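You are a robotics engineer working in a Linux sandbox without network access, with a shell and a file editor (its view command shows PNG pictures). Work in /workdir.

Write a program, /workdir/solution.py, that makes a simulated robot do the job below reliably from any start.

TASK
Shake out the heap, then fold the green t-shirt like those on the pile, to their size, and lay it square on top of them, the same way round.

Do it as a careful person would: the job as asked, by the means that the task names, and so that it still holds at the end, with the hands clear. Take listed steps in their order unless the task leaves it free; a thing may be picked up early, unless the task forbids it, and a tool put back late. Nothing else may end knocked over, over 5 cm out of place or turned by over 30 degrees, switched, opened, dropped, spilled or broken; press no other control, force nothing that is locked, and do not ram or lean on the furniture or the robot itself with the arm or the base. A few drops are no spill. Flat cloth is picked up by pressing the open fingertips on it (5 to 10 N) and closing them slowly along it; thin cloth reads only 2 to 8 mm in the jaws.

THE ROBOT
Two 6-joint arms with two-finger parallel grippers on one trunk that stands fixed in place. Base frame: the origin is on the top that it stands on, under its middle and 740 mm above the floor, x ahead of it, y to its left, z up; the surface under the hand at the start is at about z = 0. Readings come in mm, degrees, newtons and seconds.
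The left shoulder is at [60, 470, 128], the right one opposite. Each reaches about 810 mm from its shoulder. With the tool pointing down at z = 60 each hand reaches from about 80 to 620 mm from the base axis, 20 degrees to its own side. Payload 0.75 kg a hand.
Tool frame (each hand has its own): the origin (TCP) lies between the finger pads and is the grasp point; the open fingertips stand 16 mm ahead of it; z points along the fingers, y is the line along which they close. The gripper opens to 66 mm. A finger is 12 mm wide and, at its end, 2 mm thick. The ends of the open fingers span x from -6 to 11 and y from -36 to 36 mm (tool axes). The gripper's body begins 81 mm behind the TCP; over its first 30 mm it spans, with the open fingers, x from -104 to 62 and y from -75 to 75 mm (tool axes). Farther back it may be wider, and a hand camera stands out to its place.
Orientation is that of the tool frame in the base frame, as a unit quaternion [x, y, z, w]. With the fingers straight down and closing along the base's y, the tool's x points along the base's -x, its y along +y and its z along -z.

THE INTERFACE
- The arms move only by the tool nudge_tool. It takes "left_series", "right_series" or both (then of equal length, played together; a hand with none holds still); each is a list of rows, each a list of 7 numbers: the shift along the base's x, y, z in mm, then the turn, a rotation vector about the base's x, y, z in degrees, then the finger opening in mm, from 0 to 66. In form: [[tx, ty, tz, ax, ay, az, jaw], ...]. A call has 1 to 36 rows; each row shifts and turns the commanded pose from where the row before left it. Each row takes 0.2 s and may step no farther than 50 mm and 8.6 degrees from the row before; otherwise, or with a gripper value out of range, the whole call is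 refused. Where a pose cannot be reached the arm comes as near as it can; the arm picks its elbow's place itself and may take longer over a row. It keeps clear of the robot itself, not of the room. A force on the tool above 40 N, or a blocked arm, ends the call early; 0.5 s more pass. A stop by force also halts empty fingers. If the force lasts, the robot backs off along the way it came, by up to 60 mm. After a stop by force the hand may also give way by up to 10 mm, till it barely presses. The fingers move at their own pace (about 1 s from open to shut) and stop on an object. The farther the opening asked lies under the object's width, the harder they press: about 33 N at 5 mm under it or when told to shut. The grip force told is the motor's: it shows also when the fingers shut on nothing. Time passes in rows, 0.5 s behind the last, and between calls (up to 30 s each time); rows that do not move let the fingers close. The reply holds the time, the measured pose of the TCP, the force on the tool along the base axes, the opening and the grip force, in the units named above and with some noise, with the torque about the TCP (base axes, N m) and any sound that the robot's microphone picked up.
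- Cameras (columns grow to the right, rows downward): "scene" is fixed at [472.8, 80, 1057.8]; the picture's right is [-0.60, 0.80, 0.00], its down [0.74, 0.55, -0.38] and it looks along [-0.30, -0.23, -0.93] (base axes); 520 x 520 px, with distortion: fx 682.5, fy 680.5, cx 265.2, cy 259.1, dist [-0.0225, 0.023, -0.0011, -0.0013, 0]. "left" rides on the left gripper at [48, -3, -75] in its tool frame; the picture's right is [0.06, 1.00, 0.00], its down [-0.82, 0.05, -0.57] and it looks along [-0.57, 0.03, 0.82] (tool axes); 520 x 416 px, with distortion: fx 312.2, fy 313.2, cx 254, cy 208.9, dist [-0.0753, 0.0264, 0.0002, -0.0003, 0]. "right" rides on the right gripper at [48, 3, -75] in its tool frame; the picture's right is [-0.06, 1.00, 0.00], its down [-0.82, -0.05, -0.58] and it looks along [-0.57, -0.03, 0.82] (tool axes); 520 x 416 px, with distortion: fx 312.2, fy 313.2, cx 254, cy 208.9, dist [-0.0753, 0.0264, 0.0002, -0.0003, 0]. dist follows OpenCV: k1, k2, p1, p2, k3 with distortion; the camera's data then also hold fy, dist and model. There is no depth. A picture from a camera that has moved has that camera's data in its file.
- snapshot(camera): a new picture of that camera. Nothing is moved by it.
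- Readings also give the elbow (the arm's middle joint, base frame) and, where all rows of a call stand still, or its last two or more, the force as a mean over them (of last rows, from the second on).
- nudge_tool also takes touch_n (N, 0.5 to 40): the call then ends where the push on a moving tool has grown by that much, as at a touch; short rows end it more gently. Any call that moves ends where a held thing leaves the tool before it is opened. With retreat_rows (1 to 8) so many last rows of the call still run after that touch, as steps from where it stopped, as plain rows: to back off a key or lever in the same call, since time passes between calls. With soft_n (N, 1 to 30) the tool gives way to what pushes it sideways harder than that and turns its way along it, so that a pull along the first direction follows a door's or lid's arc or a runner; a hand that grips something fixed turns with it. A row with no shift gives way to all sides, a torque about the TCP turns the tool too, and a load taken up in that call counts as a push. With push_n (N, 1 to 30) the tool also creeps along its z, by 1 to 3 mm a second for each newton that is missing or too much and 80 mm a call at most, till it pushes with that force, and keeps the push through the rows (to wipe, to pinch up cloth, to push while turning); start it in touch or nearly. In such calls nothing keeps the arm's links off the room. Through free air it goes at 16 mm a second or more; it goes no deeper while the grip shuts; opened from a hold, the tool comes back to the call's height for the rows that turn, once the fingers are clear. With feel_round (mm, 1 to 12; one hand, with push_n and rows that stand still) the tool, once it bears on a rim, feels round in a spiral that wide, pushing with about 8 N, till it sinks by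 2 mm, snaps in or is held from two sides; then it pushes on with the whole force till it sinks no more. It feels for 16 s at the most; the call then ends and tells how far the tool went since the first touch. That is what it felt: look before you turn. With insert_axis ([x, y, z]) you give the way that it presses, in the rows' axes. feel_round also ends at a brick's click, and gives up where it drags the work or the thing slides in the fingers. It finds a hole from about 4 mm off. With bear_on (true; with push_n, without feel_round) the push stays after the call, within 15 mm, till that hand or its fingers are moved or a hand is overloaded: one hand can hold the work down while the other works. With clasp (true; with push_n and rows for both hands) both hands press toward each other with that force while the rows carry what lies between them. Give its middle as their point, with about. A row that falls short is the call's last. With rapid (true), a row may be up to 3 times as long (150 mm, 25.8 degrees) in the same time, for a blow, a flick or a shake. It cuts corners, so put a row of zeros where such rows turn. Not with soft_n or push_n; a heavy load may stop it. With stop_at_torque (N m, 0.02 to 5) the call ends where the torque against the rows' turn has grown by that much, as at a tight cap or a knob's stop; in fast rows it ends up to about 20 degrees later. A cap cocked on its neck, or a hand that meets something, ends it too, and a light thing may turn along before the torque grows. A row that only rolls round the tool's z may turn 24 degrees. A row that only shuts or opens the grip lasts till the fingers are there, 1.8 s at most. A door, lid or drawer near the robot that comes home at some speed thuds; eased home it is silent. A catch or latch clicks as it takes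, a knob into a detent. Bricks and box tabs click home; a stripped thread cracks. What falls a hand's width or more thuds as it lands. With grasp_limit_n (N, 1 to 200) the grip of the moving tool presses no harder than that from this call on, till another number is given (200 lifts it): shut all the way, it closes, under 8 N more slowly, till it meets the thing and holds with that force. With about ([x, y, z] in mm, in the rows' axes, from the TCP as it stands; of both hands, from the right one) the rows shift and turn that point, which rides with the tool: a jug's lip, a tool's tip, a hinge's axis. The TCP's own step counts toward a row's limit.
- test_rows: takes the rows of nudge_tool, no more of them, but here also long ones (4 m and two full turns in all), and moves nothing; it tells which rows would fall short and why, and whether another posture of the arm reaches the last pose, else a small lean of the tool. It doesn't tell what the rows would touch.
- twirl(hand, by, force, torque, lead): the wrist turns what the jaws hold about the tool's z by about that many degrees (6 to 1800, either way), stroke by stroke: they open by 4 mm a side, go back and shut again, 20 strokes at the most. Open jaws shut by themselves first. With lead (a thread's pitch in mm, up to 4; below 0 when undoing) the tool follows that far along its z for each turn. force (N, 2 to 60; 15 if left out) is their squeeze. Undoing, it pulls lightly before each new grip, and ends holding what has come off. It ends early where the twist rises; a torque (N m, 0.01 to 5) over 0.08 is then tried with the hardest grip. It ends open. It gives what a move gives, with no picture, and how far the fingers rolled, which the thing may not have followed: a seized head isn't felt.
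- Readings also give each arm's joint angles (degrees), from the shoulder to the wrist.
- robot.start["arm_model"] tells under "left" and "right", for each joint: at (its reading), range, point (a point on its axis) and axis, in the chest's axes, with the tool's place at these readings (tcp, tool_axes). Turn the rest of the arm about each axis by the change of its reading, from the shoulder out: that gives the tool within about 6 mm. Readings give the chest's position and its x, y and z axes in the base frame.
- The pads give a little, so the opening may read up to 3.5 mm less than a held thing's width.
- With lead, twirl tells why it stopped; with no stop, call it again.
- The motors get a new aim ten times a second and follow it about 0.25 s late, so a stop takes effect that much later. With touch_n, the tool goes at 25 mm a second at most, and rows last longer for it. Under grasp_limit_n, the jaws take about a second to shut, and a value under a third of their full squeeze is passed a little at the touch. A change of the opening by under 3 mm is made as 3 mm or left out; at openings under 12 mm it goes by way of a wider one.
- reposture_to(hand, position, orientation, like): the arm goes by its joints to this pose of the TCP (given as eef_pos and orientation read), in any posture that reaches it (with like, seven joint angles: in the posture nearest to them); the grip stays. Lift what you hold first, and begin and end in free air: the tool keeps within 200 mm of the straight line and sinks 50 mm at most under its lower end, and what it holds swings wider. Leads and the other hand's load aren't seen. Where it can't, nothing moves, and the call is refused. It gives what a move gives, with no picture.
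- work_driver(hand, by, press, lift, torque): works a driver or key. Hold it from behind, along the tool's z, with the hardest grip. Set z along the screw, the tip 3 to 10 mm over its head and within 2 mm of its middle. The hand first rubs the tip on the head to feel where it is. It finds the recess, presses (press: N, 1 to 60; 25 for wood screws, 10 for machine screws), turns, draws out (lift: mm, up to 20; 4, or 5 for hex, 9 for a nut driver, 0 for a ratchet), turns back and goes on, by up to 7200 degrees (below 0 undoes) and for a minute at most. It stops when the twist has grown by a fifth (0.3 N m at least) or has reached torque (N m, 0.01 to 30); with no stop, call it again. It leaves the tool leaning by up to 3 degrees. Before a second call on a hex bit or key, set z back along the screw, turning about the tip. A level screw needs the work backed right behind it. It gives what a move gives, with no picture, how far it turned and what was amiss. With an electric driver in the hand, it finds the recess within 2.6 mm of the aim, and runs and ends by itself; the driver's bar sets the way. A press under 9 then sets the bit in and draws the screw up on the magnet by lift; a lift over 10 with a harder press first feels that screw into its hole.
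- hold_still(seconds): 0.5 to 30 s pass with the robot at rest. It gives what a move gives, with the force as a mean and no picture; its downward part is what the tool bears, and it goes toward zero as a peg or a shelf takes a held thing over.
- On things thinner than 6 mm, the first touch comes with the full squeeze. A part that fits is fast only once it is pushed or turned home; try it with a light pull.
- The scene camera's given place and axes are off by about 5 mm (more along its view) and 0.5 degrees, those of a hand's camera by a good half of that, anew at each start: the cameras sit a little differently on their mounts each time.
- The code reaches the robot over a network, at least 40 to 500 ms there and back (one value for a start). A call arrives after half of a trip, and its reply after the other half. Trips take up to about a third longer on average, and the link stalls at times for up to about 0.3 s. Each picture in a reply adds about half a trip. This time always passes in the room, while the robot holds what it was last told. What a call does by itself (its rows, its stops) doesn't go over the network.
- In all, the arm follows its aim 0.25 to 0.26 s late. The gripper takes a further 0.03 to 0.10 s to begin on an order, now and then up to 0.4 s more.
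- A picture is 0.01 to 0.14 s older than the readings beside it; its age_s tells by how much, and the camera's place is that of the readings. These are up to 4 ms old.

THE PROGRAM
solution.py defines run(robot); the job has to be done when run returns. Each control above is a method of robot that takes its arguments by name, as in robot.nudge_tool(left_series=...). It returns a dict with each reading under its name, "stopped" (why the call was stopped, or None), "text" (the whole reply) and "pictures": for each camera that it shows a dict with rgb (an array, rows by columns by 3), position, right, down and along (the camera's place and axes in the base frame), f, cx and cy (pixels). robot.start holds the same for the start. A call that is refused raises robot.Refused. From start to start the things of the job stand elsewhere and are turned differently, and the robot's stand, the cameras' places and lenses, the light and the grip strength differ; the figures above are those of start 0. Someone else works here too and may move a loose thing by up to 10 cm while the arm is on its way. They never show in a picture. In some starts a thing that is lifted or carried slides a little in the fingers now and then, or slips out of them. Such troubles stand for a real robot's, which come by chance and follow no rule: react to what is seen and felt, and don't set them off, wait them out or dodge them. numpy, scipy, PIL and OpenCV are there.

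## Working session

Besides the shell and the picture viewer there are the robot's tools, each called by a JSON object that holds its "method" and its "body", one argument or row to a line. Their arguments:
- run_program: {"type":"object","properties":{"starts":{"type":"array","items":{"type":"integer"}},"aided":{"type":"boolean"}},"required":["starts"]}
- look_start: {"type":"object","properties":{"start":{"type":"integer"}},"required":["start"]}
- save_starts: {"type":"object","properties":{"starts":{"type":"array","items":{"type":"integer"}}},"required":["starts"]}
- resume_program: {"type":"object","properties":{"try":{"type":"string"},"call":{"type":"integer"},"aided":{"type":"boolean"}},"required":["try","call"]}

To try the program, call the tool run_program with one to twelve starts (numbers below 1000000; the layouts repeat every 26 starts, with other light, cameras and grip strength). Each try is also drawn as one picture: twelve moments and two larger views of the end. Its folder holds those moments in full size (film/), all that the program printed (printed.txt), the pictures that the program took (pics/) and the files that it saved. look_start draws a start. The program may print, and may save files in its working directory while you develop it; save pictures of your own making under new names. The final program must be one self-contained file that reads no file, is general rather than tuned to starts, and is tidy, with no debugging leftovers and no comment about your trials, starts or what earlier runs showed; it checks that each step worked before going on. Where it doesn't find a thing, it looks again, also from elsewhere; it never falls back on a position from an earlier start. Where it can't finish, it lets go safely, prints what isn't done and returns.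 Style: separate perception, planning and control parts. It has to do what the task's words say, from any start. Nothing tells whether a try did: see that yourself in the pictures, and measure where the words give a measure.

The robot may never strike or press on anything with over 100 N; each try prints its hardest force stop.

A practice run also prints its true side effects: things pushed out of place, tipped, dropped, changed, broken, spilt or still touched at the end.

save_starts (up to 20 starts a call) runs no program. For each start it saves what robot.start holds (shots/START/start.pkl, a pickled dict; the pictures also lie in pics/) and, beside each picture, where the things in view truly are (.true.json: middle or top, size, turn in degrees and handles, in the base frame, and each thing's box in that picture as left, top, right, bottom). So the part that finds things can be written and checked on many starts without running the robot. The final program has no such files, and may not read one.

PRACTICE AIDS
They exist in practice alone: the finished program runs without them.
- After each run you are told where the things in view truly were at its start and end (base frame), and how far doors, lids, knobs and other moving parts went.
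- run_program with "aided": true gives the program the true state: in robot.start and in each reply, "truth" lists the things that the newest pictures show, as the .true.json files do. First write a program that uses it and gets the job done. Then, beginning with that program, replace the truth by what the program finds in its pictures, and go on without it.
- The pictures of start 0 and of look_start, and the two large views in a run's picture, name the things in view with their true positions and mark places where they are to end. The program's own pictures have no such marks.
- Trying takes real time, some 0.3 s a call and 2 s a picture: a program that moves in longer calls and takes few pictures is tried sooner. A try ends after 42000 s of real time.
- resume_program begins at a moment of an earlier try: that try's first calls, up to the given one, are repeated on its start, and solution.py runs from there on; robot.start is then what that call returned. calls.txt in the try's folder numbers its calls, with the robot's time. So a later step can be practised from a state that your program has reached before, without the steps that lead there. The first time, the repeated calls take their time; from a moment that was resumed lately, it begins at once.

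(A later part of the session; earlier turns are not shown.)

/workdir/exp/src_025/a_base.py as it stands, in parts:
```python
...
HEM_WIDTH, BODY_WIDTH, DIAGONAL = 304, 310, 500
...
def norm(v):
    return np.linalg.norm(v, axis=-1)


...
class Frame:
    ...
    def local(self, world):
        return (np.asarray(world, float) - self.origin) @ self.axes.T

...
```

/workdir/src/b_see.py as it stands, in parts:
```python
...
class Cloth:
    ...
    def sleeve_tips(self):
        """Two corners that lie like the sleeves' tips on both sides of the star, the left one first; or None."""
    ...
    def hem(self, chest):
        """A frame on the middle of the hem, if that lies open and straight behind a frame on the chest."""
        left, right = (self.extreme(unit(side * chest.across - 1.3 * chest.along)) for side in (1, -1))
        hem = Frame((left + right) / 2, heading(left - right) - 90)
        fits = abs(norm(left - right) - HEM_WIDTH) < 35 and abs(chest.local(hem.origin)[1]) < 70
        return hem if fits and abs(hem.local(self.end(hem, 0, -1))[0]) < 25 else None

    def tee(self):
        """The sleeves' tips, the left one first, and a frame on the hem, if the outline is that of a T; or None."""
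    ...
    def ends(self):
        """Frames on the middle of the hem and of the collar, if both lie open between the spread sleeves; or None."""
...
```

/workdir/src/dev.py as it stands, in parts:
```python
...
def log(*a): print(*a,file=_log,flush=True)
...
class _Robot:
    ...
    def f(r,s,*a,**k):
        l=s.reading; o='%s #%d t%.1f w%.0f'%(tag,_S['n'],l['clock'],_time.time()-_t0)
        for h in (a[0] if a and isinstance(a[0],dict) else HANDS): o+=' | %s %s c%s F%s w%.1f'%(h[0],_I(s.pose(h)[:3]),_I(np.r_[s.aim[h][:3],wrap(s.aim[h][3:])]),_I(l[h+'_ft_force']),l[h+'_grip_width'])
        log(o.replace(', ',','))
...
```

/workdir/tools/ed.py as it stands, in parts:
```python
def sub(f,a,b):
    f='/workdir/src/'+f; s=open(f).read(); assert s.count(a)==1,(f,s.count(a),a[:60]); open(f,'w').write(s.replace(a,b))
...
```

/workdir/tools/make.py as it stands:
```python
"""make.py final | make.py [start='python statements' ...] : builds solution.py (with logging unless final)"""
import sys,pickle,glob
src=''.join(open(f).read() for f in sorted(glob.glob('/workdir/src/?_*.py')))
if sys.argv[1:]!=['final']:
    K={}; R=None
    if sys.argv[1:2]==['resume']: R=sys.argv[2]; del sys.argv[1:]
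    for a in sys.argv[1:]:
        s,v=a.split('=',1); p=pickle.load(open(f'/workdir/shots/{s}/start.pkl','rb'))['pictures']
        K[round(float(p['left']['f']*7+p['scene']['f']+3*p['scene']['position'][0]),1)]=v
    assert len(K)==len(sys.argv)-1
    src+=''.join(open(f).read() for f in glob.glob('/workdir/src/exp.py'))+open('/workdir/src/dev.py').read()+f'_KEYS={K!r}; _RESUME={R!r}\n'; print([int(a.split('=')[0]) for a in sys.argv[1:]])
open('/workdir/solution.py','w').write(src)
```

```bash
cd /workdir/tools && export OMP_NUM_THREADS=1 && cat > rec.py <<'E'
"""rec.py runs: what the recognisers say of all saved looks"""
import sys,glob,re,cv2,numpy as np,collections,types
G={}; exec(open('/workdir/src/a_base.py').read()+open('/workdir/src/b_see.py').read(),G)
def load(f):
    m=cv2.imread(f[:-4]+'m.png',0); v=G['TopView'].__new__(G['TopView']); v.rgb=cv2.imread(f)[...,::-1].copy(); v.green=m>=100; v.seen=m%100>0; v.height=4
    v.table_light=np.percentile(v.rgb.mean(-1)[v.seen&~v.green],60); return G['Cloth'](v,G['regions'](v.green,9000)[0])
if __name__=='__main__':
    C=collections.defaultdict(list)
    for run in sys.argv[1:]:
        for d in glob.glob(f'/workdir/runs/{run}_start*'):
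            last='start'
            for l in open(d+'/log.txt'):
                if l.startswith('STEP') and l.split()[1] not in('fold_second_side','stack','push_pile'): last=l.split()[1]
                m=re.match(r'LOOK #(\d+) c',l); f=m and f'{d}/look_{int(m[1]):03d}.png'
                if m and last!='fold_first_side' and glob.glob(f[:-4]+'m.png'):
                    c=load(f); s=c.sleeve_tips(); C[last,'ends' if s and c.ends() else 'sleeves' if s else '-','tee' if c.tee() else '-','print' if G['area'](c.print)>600 else '-'].append(f"{run[1:]}/{d.split('start')[1]}/{m[1]}")
    for k in sorted(C): print(k,len(C[k]),*C[k][:7])
E
python rec.py 021 024 025; V='LINE_LENGTH=414;TUCK_STRETCH=7;TUCK_DEEPER=8'; python make.py 10="NUDGE_FROM=5" 22="NUDGE_FROM=5;$V" 2="NUDGE_FROM=5;$V" 13="NUDGE_FROM=5" 21="NUDGE_FROM=5" 8="NUDGE_FROM=5;$V" 14="NUDGE_FROM=5;NUDGE_JAW=66" 6="NUDGE_FROM=5;NUDGE_JAW=66;$V" 15="NUDGE_FROM=5;NUDGE_TURN=0" 9="NUDGE_FROM=5;NUDGE_TURN=0;$V" 23="NUDGE_FROM=5;NUDGE_JAW=36;NUDGE_LIFT=12" 24="NUDGE_FROM=5;NUDGE_JAW=36;NUDGE_LIFT=12;$V"
```

```text
('drag_by_corner', '-', '-', '-') 4 21/22/64 21/22/78 24/10/79 24/10/107
('drag_by_corner', '-', '-', 'print') 1 24/10/123
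('drag_by_corner', '-', 'tee', '-') 1 24/10/63
('drag_by_corner', 'sleeves', '-', 'print') 1 21/13/63
('hang_by_diagonal', '-', '-', 'print') 1 21/22/95
('hang_by_sleeves', '-', 'tee', 'print') 17 25/8/27 25/8/42 25/8/57 25/2/26 25/2/44 25/2/61 25/21/23
('hang_by_sleeves', 'ends', '-', 'print') 1 24/7/25
('hang_by_sleeves', 'ends', 'tee', 'print') 32 21/19/24 21/16/41 21/25/25 21/41/31 21/22/31 21/10/24 21/6/25
('hang_by_sleeves', 'sleeves', 'tee', 'print') 7 21/16/25 21/1/25 21/13/80 24/8/25 24/21/24 25/10/24 25/11/25
('recover', '-', '-', '-') 2 21/22/49 24/10/91
('recover', '-', '-', 'print') 3 21/13/49 24/22/119 24/10/47
('start', '-', '-', '-') 33 21/19/8 21/16/8 21/25/8 21/41/14 21/22/14 21/10/8 21/6/8
[10, 22, 2, 13, 21, 8, 14, 6, 15, 9, 23, 24]
```

```bash
cd /workdir/tools && export OMP_NUM_THREADS=1 && python - <<'E'
from ed import *
sub('b_see.py','''        fits = abs(norm(left - right) - HEM_WIDTH) < 35 and abs(chest.local(hem.origin)[1]) < 70
''','''        ahead, aside = chest.local(hem.origin)
        fits = abs(norm(left - right) - HEM_WIDTH) < 35 and abs(aside) < 70 and ahead < -65
''')
E
python rec.py 021 024 025 | cut -c1-90; V='LINE_LENGTH=414;TUCK_STRETCH=7;TUCK_DEEPER=8'; python make.py 10="NUDGE_FROM=5" 22="NUDGE_FROM=5;$V" 2="NUDGE_FROM=5;$V" 13="NUDGE_FROM=5" 21="NUDGE_FROM=5" 8="NUDGE_FROM=5;$V" 14="NUDGE_FROM=5;NUDGE_JAW=66" 6="NUDGE_FROM=5;NUDGE_JAW=66;$V" 15="NUDGE_FROM=5;NUDGE_TURN=0" 9="NUDGE_FROM=5;NUDGE_TURN=0;$V" 23="NUDGE_FROM=5;NUDGE_JAW=36;NUDGE_LIFT=12" 24="NUDGE_FROM=5;NUDGE_JAW=36;NUDGE_LIFT=12;$V"
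```

```text
('drag_by_corner', '-', '-', '-') 4 21/22/64 21/22/78 24/10/79 24/10/107
('drag_by_corner', '-', '-', 'print') 1 24/10/123
('drag_by_corner', '-', 'tee', '-') 1 24/10/63
('drag_by_corner', 'sleeves', '-', 'print') 1 21/13/63
('hang_by_diagonal', '-', '-', 'print') 1 21/22/95
('hang_by_sleeves', '-', 'tee', 'print') 17 25/8/27 25/8/42 25/8/57 25/2/26 25/2/44 25/2/6
('hang_by_sleeves', 'ends', '-', 'print') 1 24/7/25
('hang_by_sleeves', 'ends', 'tee', 'print') 32 21/19/24 21/16/41 21/25/25 21/41/31 21/22/3
('hang_by_sleeves', 'sleeves', 'tee', 'print') 7 21/16/25 21/1/25 21/13/80 24/8/25 24/21/2
('recover', '-', '-', '-') 2 21/22/49 24/10/91
('recover', '-', '-', 'print') 3 21/13/49 24/22/119 24/10/47
('start', '-', '-', '-') 33 21/19/8 21/16/8 21/25/8 21/41/14 21/22/14 21/10/8 21/6/8
[10, 22, 2, 13, 21, 8, 14, 6, 15, 9, 23, 24]
```

{"method": "run_program", "body": {
  "starts": [10,22,2,13,21,8,14,6,15,9,23,24],
  "aided": true
}}

```text
start 10: the program ran to its end; ended at 377 s after 212 calls; force stops 1, the hardest at 54 N; side effects: none; picture: runs/026_start10/film.png
truly, at the start (base frame, mm): green t-shirt middle [233.0, -76.0, 32.0], its own corners (two of the hem, then the upper outer ends) [[312.0, -89.0, 1.0], [239.0, -81.0, 1.0], [207.0, 31.0, 1.0], [270.0, -163.0, 1.0]], the middle of its top edge [157.0, -36.0, 5.0], 20% lying open; folded green t-shirt middle [346.0, 314.0, 39.0], turned 88.0 degrees; folded green t-shirt middle [334.0, 309.0, 18.0], turned 85.0 degrees; pile board middle [341.0, 309.0, 4.0], turned 87.0 degrees
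truly, at the end (base frame, mm): green t-shirt middle [339.0, 311.0, 73.0], its own corners (two of the hem, then the upper outer ends) [[254.0, 273.0, 58.0], [262.0, 362.0, 56.0], [312.0, 292.0, 54.0], [334.0, 332.0, 75.0]], the middle of its top edge [255.0, 319.0, 65.0], 22% lying open; folded green t-shirt middle [347.0, 309.0, 39.0], turned 86.0 degrees; folded green t-shirt middle [336.0, 306.0, 18.0], turned 83.0 degrees; pile board middle [341.0, 304.0, 4.0], turned 84.0 degrees
Starting over: the fingers caught a layer too many
Starting over: the shirt does not lie neatly on the pile
Not done: dev time limit

start 22: the program ran to its end; ended at 370 s after 166 calls; force stops 0; side effects: none; picture: runs/026_start22/film.png
truly, at the start (base frame, mm): green t-shirt middle [232.0, -160.0, 32.0], its own corners (two of the hem, then the upper outer ends) [[311.0, -158.0, 1.0], [238.0, -164.0, 1.0], [185.0, -60.0, 1.0], [284.0, -239.0, 1.0]], the middle of its top edge [148.0, -135.0, 5.0], 20% lying open; folded green t-shirt middle [408.0, 308.0, 39.0], turned 87.0 degrees; folded green t-shirt middle [398.0, 305.0, 18.0], turned 84.0 degrees; pile board middle [402.0, 304.0, 4.0], turned 85.0 degrees
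truly, at the end (base frame, mm): green t-shirt middle [422.0, 308.0, 71.0], its own corners (two of the hem, then the upper outer ends) [[353.0, 269.0, 54.0], [388.0, 391.0, 51.0], [406.0, 357.0, 62.0], [377.0, 323.0, 63.0]], the middle of its top edge [344.0, 327.0, 51.0], 22% lying open; folded green t-shirt middle [409.0, 312.0, 39.0], turned 87.0 degrees; folded green t-shirt middle [398.0, 308.0, 18.0], turned 85.0 degrees; pile board middle [403.0, 307.0, 4.0], turned 86.0 degrees

start 2: the program ran to its end; ended at 97 s after 31 calls; force stops 0; side effects: none; picture: runs/026_start2/film.png
truly, at the start (base frame, mm): green t-shirt middle [137.0, -160.0, 32.0], its own corners (two of the hem, then the upper outer ends) [[216.0, -147.0, 1.0], [145.0, -163.0, 1.0], [79.0, -67.0, 1.0], [200.0, -231.0, 1.0]], the middle of its top edge [52.0, -146.0, 5.0], 21% lying open; folded green t-shirt middle [293.0, 265.0, 39.0], turned 84.0 degrees; folded green t-shirt middle [283.0, 266.0, 18.0], turned 82.0 degrees; pile board middle [287.0, 261.0, 4.0], turned 83.0 degrees
truly, at the end (base frame, mm): green t-shirt middle [226.0, -77.0, 11.0], its own corners (two of the hem, then the upper outer ends) [[336.0, -214.0, 2.0], [324.0, 85.0, 2.0], [228.0, 145.0, 8.0], [227.0, -307.0, 19.0]], the middle of its top edge [153.0, -71.0, 9.0], 43% lying open; folded green t-shirt middle [293.0, 267.0, 39.0], turned 84.0 degrees; folded green t-shirt middle [283.0, 269.0, 18.0], turned 81.0 degrees; pile board middle [287.0, 263.0, 4.0], turned 82.0 degrees
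Starting over: the shirt lies out of reach
Starting over: the shirt lies out of reach
Starting over: the shirt lies out of reach
Starting over: the shirt lies out of reach
Starting over: the shirt lies out of reach
Starting over: the shirt lies out of reach
Not done: the shirt does not lie neatly folded on the pile

start 13: the program ran to its end; ended at 554 s after 288 calls; force stops 0; side effects: none; picture: runs/026_start13/film.png
truly, at the start (base frame, mm): green t-shirt middle [239.0, -58.0, 32.0], its own corners (two of the hem, then the upper outer ends) [[317.0, -67.0, 1.0], [245.0, -63.0, 1.0], [206.0, 47.0, 1.0], [280.0, -143.0, 1.0]], the middle of its top edge [160.0, -22.0, 5.0], 21% lying open; folded green t-shirt middle [306.0, 324.0, 39.0], turned 108.0 degrees; folded green t-shirt middle [297.0, 311.0, 18.0], turned 106.0 degrees; pile board middle [302.0, 318.0, 4.0], turned 107.0 degrees
truly, at the end (base frame, mm): green t-shirt middle [309.0, 347.0, 67.0], its own corners (two of the hem, then the upper outer ends) [[249.0, 268.0, 54.0], [243.0, 384.0, 56.0], [280.0, 313.0, 56.0], [246.0, 344.0, 60.0]], the middle of its top edge [208.0, 315.0, 61.0], 26% lying open; folded green t-shirt middle [309.0, 338.0, 39.0], turned 106.0 degrees; folded green t-shirt middle [299.0, 329.0, 18.0], turned 105.0 degrees; pile board middle [304.0, 339.0, 4.0], turned 107.0 degrees
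Starting over: the fingers caught a layer too many
Starting over: the fingers caught a layer too many
Starting over: the fingers caught a layer too many
Starting over: the shirt does not lie neatly on the pile
Not done: dev time limit

start 21: the program ran to its end; ended at 358 s after 150 calls; force stops 0; side effects: none; picture: runs/026_start21/film.png
truly, at the start (base frame, mm): green t-shirt middle [171.0, 190.0, 32.0], its own corners (two of the hem, then the upper outer ends) [[93.0, 178.0, 1.0], [164.0, 193.0, 1.0], [230.0, 97.0, 1.0], [109.0, 262.0, 1.0]], the middle of its top edge [257.0, 176.0, 5.0], 20% lying open; advent wreath leaflet middle [301.0, -812.0, 93.0], turned -87.0 degrees; folded green t-shirt middle [53.0, -236.0, 39.0], turned -81.0 degrees
truly, at the end (base frame, mm): green t-shirt middle [52.0, -259.0, 77.0], its own corners (two of the hem, then the upper outer ends) [[81.0, -200.0, 52.0], [73.0, -305.0, 53.0], [63.0, -274.0, 76.0], [65.0, -272.0, 83.0]], the middle of its top edge [90.0, -260.0, 52.0], 19% lying open; folded green t-shirt middle [53.0, -237.0, 39.0], turned -81.0 degrees; folded green t-shirt middle [64.0, -228.0, 18.0], turned -84.0 degrees; pile board middle [57.0, -231.0, 4.0], turned -83.0 degrees; advent wreath leaflet middle [301.0, -812.0, 93.0], turned -87.0 degrees
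Starting over: the shirt does not lie neatly on the pile
Not done: dev time limit

start 8: the program ran to its end; ended at 318 s after 151 calls; force stops 0; side effects: none; picture: runs/026_start8/film.png
truly, at the start (base frame, mm): green t-shirt middle [215.0, 146.0, 32.0], its own corners (two of the hem, then the upper outer ends) [[137.0, 137.0, 1.0], [209.0, 149.0, 1.0], [271.0, 51.0, 1.0], [156.0, 219.0, 1.0]], the middle of its top edge [301.0, 129.0, 5.0], 21% lying open
truly, at the end (base frame, mm): green t-shirt middle [267.0, 153.0, 9.0], its own corners (two of the hem, then the upper outer ends) [[399.0, 15.0, 2.0], [397.0, 292.0, 12.0], [233.0, 362.0, 22.0], [280.0, -60.0, 12.0]], the middle of its top edge [177.0, 148.0, 15.0], 48% lying open; folded green t-shirt middle [32.0, -204.0, 39.0], turned -82.0 degrees; advent wreath leaflet middle [293.0, -821.0, 93.0], turned -92.0 degrees; folded green t-shirt middle [44.0, -193.0, 18.0], turned -85.0 degrees; pile board middle [37.0, -199.0, 4.0], turned -84.0 degrees
Starting over: a pose was out of reach
Starting over: the fingers caught a layer too many
Not done: dev time limit

start 14: the program ran to its end; ended at 221 s after 124 calls; force stops 0; side effects: none; picture: runs/026_start14/film.png
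truly, at the start (base frame, mm): green t-shirt middle [297.0, -177.0, 32.0], its own corners (two of the hem, then the upper outer ends) [[371.0, -205.0, 1.0], [302.0, -183.0, 1.0], [292.0, -67.0, 1.0], [316.0, -270.0, 1.0]], the middle of its top edge [230.0, -122.0, 5.0], 21% lying open; folded green t-shirt middle [329.0, 338.0, 39.0], turned 113.0 degrees; folded green t-shirt middle [322.0, 331.0, 18.0], turned 111.0 degrees; pile board middle [326.0, 332.0, 4.0], turned 112.0 degrees
truly, at the end (base frame, mm): green t-shirt middle [341.0, 341.0, 65.0], its own corners (two of the hem, then the upper outer ends) [[285.0, 268.0, 58.0], [267.0, 354.0, 54.0], [298.0, 322.0, 63.0], [291.0, 317.0, 74.0]], the middle of its top edge [246.0, 292.0, 58.0], 27% lying open; folded green t-shirt middle [329.0, 338.0, 39.0], turned 110.0 degrees; folded green t-shirt middle [320.0, 329.0, 18.0], turned 108.0 degrees; pile board middle [325.0, 332.0, 4.0], turned 110.0 degrees

start 6: the program ran to its end; ended at 428 s after 219 calls; force stops 0; side effects: none; picture: runs/026_start6/film.png
truly, at the start (base frame, mm): green t-shirt middle [230.0, -170.0, 32.0], its own corners (two of the hem, then the upper outer ends) [[309.0, -176.0, 1.0], [237.0, -175.0, 1.0], [195.0, -66.0, 1.0], [274.0, -254.0, 1.0]], the middle of its top edge [150.0, -136.0, 5.0], 21% lying open; folded green t-shirt middle [288.0, 268.0, 39.0], turned 112.0 degrees; folded green t-shirt middle [280.0, 257.0, 18.0], turned 109.0 degrees; pile board middle [285.0, 261.0, 4.0], turned 110.0 degrees
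truly, at the end (base frame, mm): green t-shirt middle [270.0, -136.0, 20.0], its own corners (two of the hem, then the upper outer ends) [[288.0, -34.0, 2.0], [261.0, 22.0, 6.0], [259.0, -80.0, 1.0], [230.0, -172.0, 20.0]], the middle of its top edge [219.0, -139.0, 2.0], 26% lying open; folded green t-shirt middle [286.0, 273.0, 39.0], turned 112.0 degrees; folded green t-shirt middle [278.0, 263.0, 18.0], turned 110.0 degrees; pile board middle [283.0, 267.0, 4.0], turned 111.0 degrees
Starting over: the fingers caught a layer too many
Starting over: the shirt does not lie neatly on the pile
Not done: dev time limit

start 15: the program ran to its end; ended at 250 s after 136 calls; force stops 0; side effects: none; picture: runs/026_start15/film.png
truly, at the start (base frame, mm): green t-shirt middle [270.0, 158.0, 32.0], its own corners (two of the hem, then the upper outer ends) [[203.0, 116.0, 1.0], [263.0, 158.0, 1.0], [362.0, 96.0, 1.0], [185.0, 198.0, 1.0]], the middle of its top edge [354.0, 180.0, 5.0], 21% lying open; folded green t-shirt middle [167.0, -267.0, 39.0], turned -94.0 degrees; folded green t-shirt middle [177.0, -269.0, 18.0], turned -97.0 degrees; pile board middle [173.0, -263.0, 4.0], turned -95.0 degrees; advent wreath leaflet middle [448.0, -786.0, 93.0], turned -84.0 degrees
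truly, at the end (base frame, mm): green t-shirt middle [155.0, -272.0, 69.0], its own corners (two of the hem, then the upper outer ends) [[225.0, -247.0, 63.0], [164.0, -322.0, 53.0], [192.0, -328.0, 53.0], [207.0, -285.0, 78.0]], the middle of its top edge [259.0, -274.0, 51.0], 26% lying open; folded green t-shirt middle [167.0, -267.0, 39.0], turned -94.0 degrees; folded green t-shirt middle [177.0, -269.0, 18.0], turned -97.0 degrees; pile board middle [173.0, -263.0, 4.0], turned -95.0 degrees; advent wreath leaflet middle [448.0, -786.0, 93.0], turned -84.0 degrees

start 9: the program ran to its end; ended at 380 s after 184 calls; force stops 0; side effects: none; picture: runs/026_start9/film.png
truly, at the start (base frame, mm): green t-shirt middle [86.0, -184.0, 32.0], its own corners (two of the hem, then the upper outer ends) [[165.0, -178.0, 1.0], [92.0, -187.0, 1.0], [34.0, -86.0, 1.0], [142.0, -260.0, 1.0]], the middle of its top edge [1.0, -163.0, 5.0], 20% lying open; folded green t-shirt middle [329.0, 292.0, 39.0], turned 85.0 degrees; folded green t-shirt middle [318.0, 290.0, 18.0], turned 82.0 degrees; pile board middle [323.0, 288.0, 4.0], turned 83.0 degrees
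truly, at the end (base frame, mm): green t-shirt middle [319.0, 288.0, 69.0], its own corners (two of the hem, then the upper outer ends) [[240.0, 241.0, 57.0], [259.0, 341.0, 51.0], [258.0, 306.0, 97.0], [266.0, 320.0, 74.0]], the middle of its top edge [198.0, 318.0, 94.0], 25% lying open; folded green t-shirt middle [329.0, 292.0, 39.0], turned 85.0 degrees; folded green t-shirt middle [319.0, 290.0, 18.0], turned 82.0 degrees; pile board middle [323.0, 288.0, 4.0], turned 83.0 degrees
Starting over: the fingers caught a layer too many
Starting over: the shirt does not lie neatly on the pile
Not done: dev time limit

start 23: the program ran to its end; ended at 221 s after 112 calls; force stops 0; side effects: none; picture: runs/026_start23/film.png
truly, at the start (base frame, mm): green t-shirt middle [210.0, -136.0, 32.0], its own corners (two of the hem, then the upper outer ends) [[289.0, -142.0, 1.0], [216.0, -141.0, 1.0], [174.0, -32.0, 1.0], [254.0, -220.0, 1.0]], the middle of its top edge [129.0, -103.0, 5.0], 21% lying open; folded green t-shirt middle [278.0, 294.0, 39.0], turned 81.0 degrees; folded green t-shirt middle [268.0, 296.0, 18.0], turned 78.0 degrees; pile board middle [272.0, 291.0, 4.0], turned 80.0 degrees
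truly, at the end (base frame, mm): green t-shirt middle [290.0, 287.0, 65.0], its own corners (two of the hem, then the upper outer ends) [[205.0, 249.0, 51.0], [210.0, 335.0, 58.0], [254.0, 290.0, 63.0], [241.0, 324.0, 73.0]], the middle of its top edge [189.0, 321.0, 64.0], 27% lying open; folded green t-shirt middle [278.0, 294.0, 39.0], turned 81.0 degrees; folded green t-shirt middle [268.0, 296.0, 18.0], turned 78.0 degrees; pile board middle [272.0, 291.0, 4.0], turned 80.0 degrees

start 24: the program ran to its end; ended at 244 s after 122 calls; force stops 0; side effects: none; picture: runs/026_start24/film.png
truly, at the start (base frame, mm): green t-shirt middle [128.0, -160.0, 32.0], its own corners (two of the hem, then the upper outer ends) [[206.0, -174.0, 1.0], [133.0, -165.0, 1.0], [102.0, -53.0, 1.0], [164.0, -247.0, 1.0]], the middle of its top edge [51.0, -119.0, 5.0], 21% lying open; folded green t-shirt middle [363.0, 242.0, 39.0], turned 82.0 degrees; folded green t-shirt middle [353.0, 241.0, 18.0], turned 80.0 degrees; pile board middle [357.0, 238.0, 4.0], turned 81.0 degrees
truly, at the end (base frame, mm): green t-shirt middle [381.0, 236.0, 67.0], its own corners (two of the hem, then the upper outer ends) [[319.0, 174.0, 63.0], [296.0, 269.0, 61.0], [353.0, 222.0, 67.0], [318.0, 260.0, 73.0]], the middle of its top edge [275.0, 263.0, 51.0], 28% lying open; folded green t-shirt middle [363.0, 242.0, 39.0], turned 82.0 degrees; folded green t-shirt middle [353.0, 241.0, 18.0], turned 80.0 degrees; pile board middle [357.0, 238.0, 4.0], turned 81.0 degrees
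```

```bash
cd /workdir; ls; ls tools; wc -l src/*.py
```

```text
exp
pics
runs
shots
solution.py
src
start0
tools
view
all.py
build.py
crop.py
ed.py
ends.py
f1.py
fake.py
fake2.py
fin.py
geo.py
hand.py
hov.py
lib.py
lk.py
looks.py
make.py
o2.py
overview.py
pair.py
pics.py
piles.py
ptest.py
rec.py
res.py
score.py
seq.py
story.py
sw.py
tcol.py
theap.py
toff.py
tops.py
tops2.py
tper.py
ts.py
tsee.py
tstack.py
widths.py
zf.py
   98 src/a_base.py
  323 src/b_see.py
  304 src/c_plan.py
  181 src/c_ways.py
  188 src/d_move.py
  115 src/dev.py
  474 src/e_task.py
 1683 total
```

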